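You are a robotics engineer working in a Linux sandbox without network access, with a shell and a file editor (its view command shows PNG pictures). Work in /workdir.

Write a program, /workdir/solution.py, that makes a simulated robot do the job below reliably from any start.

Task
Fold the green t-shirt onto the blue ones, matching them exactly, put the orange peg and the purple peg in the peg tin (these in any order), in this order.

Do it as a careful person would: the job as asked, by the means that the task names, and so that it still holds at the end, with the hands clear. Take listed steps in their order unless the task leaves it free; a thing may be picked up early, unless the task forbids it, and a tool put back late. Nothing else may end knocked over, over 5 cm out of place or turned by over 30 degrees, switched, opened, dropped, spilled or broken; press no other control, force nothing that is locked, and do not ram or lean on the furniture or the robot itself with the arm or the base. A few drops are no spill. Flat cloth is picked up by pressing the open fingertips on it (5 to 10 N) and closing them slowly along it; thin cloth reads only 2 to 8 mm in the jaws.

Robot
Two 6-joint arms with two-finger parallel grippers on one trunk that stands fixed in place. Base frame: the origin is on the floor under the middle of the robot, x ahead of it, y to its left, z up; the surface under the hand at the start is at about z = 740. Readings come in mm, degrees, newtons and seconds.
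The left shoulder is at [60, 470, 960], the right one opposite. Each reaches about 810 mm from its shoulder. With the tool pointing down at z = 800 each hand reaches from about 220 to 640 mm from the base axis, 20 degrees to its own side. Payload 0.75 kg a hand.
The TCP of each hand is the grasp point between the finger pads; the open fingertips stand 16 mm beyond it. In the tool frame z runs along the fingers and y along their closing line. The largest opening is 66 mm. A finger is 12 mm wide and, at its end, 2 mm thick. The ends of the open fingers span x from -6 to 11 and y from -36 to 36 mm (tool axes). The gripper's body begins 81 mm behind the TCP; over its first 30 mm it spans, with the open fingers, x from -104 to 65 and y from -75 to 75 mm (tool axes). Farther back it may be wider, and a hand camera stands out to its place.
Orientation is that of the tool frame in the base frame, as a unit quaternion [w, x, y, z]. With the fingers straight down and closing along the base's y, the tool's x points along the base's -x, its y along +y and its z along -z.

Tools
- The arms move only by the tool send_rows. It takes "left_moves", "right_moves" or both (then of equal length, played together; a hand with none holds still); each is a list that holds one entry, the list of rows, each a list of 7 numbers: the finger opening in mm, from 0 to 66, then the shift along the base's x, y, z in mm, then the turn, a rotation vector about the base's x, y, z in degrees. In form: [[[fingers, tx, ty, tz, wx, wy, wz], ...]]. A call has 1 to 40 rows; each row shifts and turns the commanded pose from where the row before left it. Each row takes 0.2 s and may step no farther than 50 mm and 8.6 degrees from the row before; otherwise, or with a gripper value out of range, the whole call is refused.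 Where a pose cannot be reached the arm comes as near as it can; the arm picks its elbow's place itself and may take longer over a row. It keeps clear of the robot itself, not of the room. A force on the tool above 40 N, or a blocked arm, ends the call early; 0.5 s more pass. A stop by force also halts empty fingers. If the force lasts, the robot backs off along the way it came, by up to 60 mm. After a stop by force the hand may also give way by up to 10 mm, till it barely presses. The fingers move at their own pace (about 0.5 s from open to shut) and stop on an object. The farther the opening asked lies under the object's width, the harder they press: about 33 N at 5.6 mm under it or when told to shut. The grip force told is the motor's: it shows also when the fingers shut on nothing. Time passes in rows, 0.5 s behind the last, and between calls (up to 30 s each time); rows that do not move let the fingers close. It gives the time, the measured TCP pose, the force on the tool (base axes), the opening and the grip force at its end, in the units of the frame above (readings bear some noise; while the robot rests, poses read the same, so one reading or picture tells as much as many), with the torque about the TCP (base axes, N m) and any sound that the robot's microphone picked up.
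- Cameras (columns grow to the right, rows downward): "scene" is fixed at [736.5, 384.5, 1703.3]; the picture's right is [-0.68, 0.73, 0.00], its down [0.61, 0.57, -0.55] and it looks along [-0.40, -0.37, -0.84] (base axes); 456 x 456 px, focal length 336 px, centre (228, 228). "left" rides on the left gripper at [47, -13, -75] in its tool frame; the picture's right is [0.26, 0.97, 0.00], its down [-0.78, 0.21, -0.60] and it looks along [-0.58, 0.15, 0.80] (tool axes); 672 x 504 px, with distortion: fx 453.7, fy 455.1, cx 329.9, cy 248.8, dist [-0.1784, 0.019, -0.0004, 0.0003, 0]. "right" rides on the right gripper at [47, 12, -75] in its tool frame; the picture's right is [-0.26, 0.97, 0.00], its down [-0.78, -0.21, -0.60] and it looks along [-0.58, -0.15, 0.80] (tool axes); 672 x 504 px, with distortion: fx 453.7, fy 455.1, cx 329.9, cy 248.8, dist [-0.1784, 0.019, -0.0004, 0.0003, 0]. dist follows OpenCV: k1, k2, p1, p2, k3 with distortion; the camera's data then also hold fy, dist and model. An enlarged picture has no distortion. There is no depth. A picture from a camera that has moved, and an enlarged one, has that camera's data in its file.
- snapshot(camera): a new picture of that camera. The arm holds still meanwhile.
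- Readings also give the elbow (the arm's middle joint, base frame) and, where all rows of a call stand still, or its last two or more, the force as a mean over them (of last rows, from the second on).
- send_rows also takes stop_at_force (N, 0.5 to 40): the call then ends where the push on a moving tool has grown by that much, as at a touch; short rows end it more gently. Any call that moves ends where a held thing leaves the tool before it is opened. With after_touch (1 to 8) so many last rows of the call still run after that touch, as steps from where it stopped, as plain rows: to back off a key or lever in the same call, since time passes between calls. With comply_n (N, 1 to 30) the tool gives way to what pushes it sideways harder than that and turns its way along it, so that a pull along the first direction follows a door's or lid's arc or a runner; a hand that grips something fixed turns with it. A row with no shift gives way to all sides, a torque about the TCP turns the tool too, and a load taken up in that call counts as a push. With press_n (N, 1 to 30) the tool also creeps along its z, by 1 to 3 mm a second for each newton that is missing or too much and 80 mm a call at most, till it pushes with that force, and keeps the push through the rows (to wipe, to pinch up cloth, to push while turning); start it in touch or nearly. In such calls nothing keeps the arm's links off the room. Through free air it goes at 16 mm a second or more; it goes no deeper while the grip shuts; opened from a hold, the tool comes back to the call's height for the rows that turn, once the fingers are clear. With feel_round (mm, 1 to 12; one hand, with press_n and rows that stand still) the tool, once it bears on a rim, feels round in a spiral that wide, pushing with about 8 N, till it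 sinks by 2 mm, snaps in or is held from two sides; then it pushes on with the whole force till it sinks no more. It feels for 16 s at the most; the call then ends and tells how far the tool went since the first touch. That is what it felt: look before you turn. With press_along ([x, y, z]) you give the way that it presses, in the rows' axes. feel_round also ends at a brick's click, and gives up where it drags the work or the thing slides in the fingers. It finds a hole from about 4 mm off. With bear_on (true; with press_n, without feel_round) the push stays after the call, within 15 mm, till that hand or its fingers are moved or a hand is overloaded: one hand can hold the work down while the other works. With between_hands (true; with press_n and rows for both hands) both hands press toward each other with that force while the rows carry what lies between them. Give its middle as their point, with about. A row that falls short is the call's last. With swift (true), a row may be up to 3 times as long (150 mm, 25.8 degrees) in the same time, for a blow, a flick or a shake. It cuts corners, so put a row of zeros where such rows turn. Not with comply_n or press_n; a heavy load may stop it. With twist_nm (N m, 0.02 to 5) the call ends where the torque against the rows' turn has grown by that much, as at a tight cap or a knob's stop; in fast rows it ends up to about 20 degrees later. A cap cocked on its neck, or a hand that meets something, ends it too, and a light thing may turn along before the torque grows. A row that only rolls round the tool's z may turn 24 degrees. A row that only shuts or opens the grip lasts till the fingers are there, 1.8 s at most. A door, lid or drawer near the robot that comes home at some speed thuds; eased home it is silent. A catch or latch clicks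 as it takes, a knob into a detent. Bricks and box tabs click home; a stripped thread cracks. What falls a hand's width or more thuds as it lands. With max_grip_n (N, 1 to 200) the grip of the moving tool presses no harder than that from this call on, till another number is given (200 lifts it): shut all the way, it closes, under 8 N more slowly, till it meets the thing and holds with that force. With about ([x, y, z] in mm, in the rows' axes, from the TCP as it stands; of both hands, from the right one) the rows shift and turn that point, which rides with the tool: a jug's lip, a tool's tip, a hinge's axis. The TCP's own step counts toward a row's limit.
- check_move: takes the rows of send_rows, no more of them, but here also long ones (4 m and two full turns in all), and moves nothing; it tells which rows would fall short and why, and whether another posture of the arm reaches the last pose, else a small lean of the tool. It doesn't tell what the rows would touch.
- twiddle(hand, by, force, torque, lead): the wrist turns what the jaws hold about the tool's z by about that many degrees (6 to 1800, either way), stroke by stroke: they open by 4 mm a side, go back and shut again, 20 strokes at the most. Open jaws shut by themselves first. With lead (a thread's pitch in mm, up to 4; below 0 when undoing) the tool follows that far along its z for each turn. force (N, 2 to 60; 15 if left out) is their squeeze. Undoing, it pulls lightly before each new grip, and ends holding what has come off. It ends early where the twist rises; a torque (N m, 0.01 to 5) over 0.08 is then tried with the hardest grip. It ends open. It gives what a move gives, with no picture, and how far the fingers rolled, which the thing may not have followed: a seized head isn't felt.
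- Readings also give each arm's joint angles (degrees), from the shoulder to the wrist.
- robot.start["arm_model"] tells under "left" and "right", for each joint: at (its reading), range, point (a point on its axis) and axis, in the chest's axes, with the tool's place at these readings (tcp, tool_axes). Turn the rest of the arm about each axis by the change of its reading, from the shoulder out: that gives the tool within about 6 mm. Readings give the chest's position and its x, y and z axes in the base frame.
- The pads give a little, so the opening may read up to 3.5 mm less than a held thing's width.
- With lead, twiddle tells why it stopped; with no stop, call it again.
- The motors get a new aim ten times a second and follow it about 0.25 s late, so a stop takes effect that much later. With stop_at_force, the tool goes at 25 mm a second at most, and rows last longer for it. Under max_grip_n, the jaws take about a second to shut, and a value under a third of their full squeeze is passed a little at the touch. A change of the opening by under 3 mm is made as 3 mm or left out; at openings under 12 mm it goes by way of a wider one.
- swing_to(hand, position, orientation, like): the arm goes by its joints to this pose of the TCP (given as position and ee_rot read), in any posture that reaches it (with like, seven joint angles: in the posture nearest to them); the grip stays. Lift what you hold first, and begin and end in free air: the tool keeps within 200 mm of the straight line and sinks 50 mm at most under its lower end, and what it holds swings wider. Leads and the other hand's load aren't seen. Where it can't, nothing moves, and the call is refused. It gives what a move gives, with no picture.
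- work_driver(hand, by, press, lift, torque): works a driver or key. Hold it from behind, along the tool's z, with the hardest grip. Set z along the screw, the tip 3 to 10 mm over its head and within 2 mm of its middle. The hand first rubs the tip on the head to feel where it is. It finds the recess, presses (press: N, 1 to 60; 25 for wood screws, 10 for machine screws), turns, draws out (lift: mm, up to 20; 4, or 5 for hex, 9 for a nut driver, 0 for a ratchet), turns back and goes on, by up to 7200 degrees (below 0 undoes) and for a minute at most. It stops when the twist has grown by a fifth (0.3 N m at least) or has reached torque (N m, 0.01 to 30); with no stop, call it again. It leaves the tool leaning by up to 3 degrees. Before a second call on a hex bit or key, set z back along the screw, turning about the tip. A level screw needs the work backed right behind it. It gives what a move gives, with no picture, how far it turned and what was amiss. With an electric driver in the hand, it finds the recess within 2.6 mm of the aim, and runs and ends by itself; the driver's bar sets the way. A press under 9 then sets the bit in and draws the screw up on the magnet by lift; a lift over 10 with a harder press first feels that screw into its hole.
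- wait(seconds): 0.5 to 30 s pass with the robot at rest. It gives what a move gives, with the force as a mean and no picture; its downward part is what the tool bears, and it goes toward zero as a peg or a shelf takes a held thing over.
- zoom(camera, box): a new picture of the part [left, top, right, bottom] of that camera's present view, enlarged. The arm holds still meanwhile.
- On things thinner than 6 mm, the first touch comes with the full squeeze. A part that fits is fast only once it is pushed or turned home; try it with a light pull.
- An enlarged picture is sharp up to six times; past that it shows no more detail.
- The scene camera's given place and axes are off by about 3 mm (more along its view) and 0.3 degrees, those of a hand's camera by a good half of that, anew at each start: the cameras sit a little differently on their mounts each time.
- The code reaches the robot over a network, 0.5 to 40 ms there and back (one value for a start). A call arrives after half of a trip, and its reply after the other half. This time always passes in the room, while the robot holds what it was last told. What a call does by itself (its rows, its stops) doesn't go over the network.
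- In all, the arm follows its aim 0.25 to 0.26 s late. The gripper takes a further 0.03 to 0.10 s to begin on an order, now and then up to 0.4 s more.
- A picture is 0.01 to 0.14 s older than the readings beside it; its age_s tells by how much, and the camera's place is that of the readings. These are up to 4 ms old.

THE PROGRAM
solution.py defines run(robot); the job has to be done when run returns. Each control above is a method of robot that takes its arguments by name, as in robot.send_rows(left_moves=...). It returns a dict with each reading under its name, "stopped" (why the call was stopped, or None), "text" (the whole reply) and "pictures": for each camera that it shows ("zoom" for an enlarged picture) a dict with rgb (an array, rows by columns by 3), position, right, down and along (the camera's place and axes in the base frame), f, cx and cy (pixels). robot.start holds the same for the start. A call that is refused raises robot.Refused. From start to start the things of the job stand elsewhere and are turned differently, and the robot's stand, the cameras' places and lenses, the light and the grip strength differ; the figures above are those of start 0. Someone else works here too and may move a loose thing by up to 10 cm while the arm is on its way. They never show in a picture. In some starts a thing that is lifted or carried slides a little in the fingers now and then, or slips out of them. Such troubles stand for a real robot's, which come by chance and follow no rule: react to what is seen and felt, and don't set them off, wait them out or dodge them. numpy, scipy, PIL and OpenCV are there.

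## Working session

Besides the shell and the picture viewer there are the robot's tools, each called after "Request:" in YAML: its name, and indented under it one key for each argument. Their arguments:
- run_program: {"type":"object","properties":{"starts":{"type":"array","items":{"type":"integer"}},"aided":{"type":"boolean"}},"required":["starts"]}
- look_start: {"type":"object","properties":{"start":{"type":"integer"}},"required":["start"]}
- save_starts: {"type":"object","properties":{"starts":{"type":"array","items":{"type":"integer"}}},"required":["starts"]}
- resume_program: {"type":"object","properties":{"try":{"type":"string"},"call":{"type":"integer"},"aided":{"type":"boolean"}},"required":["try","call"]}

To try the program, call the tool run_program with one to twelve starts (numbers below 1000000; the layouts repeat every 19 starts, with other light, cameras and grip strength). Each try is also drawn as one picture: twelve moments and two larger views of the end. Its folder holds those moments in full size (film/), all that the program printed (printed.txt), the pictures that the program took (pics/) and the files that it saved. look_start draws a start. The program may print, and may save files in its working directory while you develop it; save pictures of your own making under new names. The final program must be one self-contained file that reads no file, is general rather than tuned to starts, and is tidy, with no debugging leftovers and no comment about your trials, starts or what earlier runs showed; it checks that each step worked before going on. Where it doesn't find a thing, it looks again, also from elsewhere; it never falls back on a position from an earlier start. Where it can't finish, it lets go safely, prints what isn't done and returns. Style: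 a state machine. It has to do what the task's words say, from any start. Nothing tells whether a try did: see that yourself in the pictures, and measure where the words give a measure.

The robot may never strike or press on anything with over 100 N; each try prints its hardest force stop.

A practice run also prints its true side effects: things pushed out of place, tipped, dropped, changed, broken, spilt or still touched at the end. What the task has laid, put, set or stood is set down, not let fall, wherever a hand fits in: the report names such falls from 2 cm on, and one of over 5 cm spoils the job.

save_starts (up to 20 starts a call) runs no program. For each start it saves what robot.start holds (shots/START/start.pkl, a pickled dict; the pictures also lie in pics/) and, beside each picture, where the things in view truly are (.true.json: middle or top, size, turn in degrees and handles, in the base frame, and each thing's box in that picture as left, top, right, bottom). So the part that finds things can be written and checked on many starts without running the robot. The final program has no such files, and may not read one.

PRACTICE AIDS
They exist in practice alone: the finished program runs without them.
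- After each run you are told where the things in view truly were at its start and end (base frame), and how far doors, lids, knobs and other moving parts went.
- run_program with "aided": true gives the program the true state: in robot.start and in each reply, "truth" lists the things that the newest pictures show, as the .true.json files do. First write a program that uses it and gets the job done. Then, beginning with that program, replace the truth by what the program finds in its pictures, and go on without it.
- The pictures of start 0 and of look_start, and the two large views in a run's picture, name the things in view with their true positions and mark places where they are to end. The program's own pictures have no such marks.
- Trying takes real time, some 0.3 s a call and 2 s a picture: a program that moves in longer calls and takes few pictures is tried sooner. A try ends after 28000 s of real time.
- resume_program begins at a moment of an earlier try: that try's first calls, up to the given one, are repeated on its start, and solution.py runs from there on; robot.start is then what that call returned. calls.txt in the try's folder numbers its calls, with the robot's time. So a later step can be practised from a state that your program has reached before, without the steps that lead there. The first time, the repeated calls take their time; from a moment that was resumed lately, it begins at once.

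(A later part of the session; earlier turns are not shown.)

View /workdir/pics/v.png

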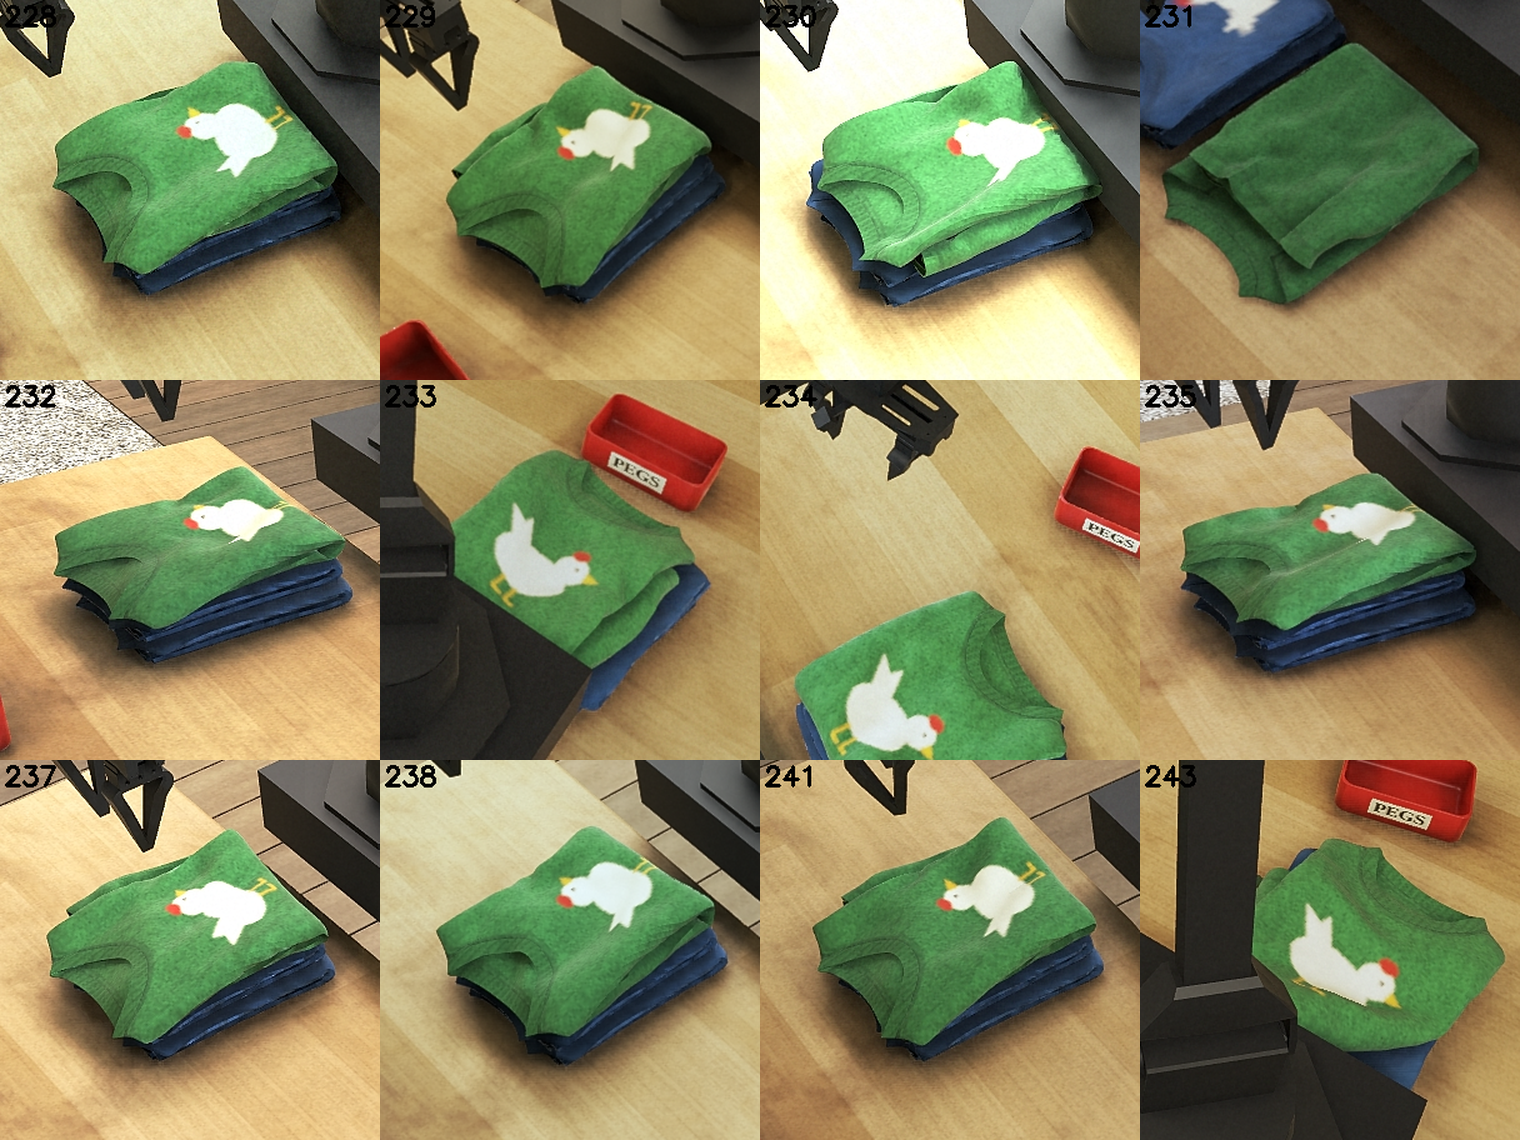

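```bash
cd /workdir; for d in runs/030_*; do echo -n "${d: -3} "; grep -h "SEE blue" $d/log.txt | cut -c8-100 | head -1; grep -h "END centre" $d/log.txt | head -1| cut -c8-; grep -h "SEE packet" $d/log.txt | tail -1 | cut -c8-150; done; python3 dev/seq.py 030 - 300x6 blue:0
```

```text
228 SEE blue scene (297,-437,-4.8) | true [295.0, -439.0, 771.0] -93.0
   END centre on pile [3. 7.] yaw 6.1 extent [-119.  -88.] [114. 109.] blue [295, -441] -93
SEE packet (322,-230,-6.0) [87. 94. 87.] share 0.93 | true hem [385, -271, 758] [378, -192, 768] neck [419, -242, 742] top 782
229 SEE blue scene (295,-439,0.9) | true [307.0, -436.0, 771.0] -89.0
   END centre on pile [8. 0.] yaw 5.0 extent [-117.  -99.] [118. 101.] blue [307, -438] -89
SEE packet (312,-234,0.9) [81. 97. 81.] share 0.95 | true hem [380, -287, 768] [377, -171, 766] neck [422, -230, 742] top 786
230 SEE blue scene (278,-425,-5.6) | true [295.0, -422.0, 771.0] -92.0
   END centre on pile [14. 28.] yaw 1.9 extent [-112.  -77.] [124. 135.] blue [295, -428] -90
SEE packet (309,-225,-3.3) [93. 92. 93.] share 0.85 | true hem [375, -301, 760] [398, -169, 764] neck [420, -225, 742] top 788
231 SEE blue scene (307,-577,-0.7) | true [308.0, -574.0, 771.0] -90.0
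SEE packet (322,-384,0.0) [87. 94. 87.] share 0.93 | true hem [387, -426, 761] [382, -318, 766] neck [428, -380, 742] top 779
232 SEE blue scene (373,-478,0.5) | true [359.0, -481.0, 771.0] -87.0
   END centre on pile [-4.  1.] yaw 6.1 extent [-122. -106.] [107. 100.] blue [359, -481] -87
SEE packet (382,-280,-0.8) [98. 90. 98.] share 0.88 | true hem [450, -306, 756] [443, -236, 749] neck [472, -276, 742] top 780
233 SEE blue scene (294,-533,-6.8) | true [299.0, -535.0, 771.0] -96.0
   END centre on pile [ 2. 12.] yaw -1.0 extent [-121.  -86.] [118. 105.] blue [299, -537] -95
SEE packet (330,-330,-6.3) [82. 96. 82.] share 0.99 | true hem [370, -393, 772] [381, -289, 775] neck [444, -335, 742] top 785
234 SEE blue scene (338,-564,-1.8) | true [345.0, -565.0, 771.0] -92.0
   END centre on pile [ 6. 13.] yaw -1.9 extent [-111.  -93.] [117. 110.] blue [345, -565] -92
SEE packet (358,-365,-0.5) [88. 94. 88.] share 1.00 | true hem [439, -409, 748] [427, -333, 759] neck [465, -359, 742] top 792
235 SEE blue scene (297,-388,2.0) | true [299.0, -388.0, 771.0] -86.0
   END centre on pile [3. 3.] yaw 7.0 extent [-112.  -93.] [112. 106.] blue [299, -392] -85
SEE packet (313,-181,0.2) [96. 91. 96.] share 0.88 | true hem [376, -235, 767] [378, -130, 764] neck [407, -177, 742] top 778
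237 SEE blue scene (341,-494,-2.0) | true [343.0, -493.0, 771.0] -91.0
   END centre on pile [-2.  4.] yaw 1.2 extent [-123. -101.] [111. 100.] blue [343, -493] -91
SEE packet (358,-294,-2.7) [83. 96. 83.] share 1.00 | true hem [424, -342, 766] [411, -241, 768] neck [463, -301, 742] top 786
238 SEE blue scene (348,-474,1.5) | true [346.0, -473.0, 771.0] -88.0
   END centre on pile [-4.  1.] yaw 5.8 extent [-124.  -93.] [106.  98.] blue [346, -473] -88
SEE packet (348,-278,0.3) [91. 93. 91.] share 0.94 | true hem [410, -329, 765] [420, -225, 767] neck [448, -272, 742] top 785
241 SEE blue scene (366,-559,1.3) | true [358.0, -564.0, 771.0] -89.0
   END centre on pile [0. 9.] yaw 4.7 extent [-119. -100.] [114. 103.] blue [358, -564] -89
SEE packet (377,-360,0.6) [82. 96. 82.] share 0.96 | true hem [449, -397, 762] [426, -299, 769] neck [475, -367, 742] top 780
243 SEE blue scene (288,-514,-3.8) | true [295.0, -513.0, 771.0] -93.0
   END centre on pile [24. -8.] yaw -11.4 extent [-101. -111.] [146. 110.] blue [295, -513] -93
SEE packet (309,-311,-5.3) [92. 92. 92.] share 0.91 | true hem [348, -364, 754] [347, -265, 762] neck [423, -304, 742] top 782
```

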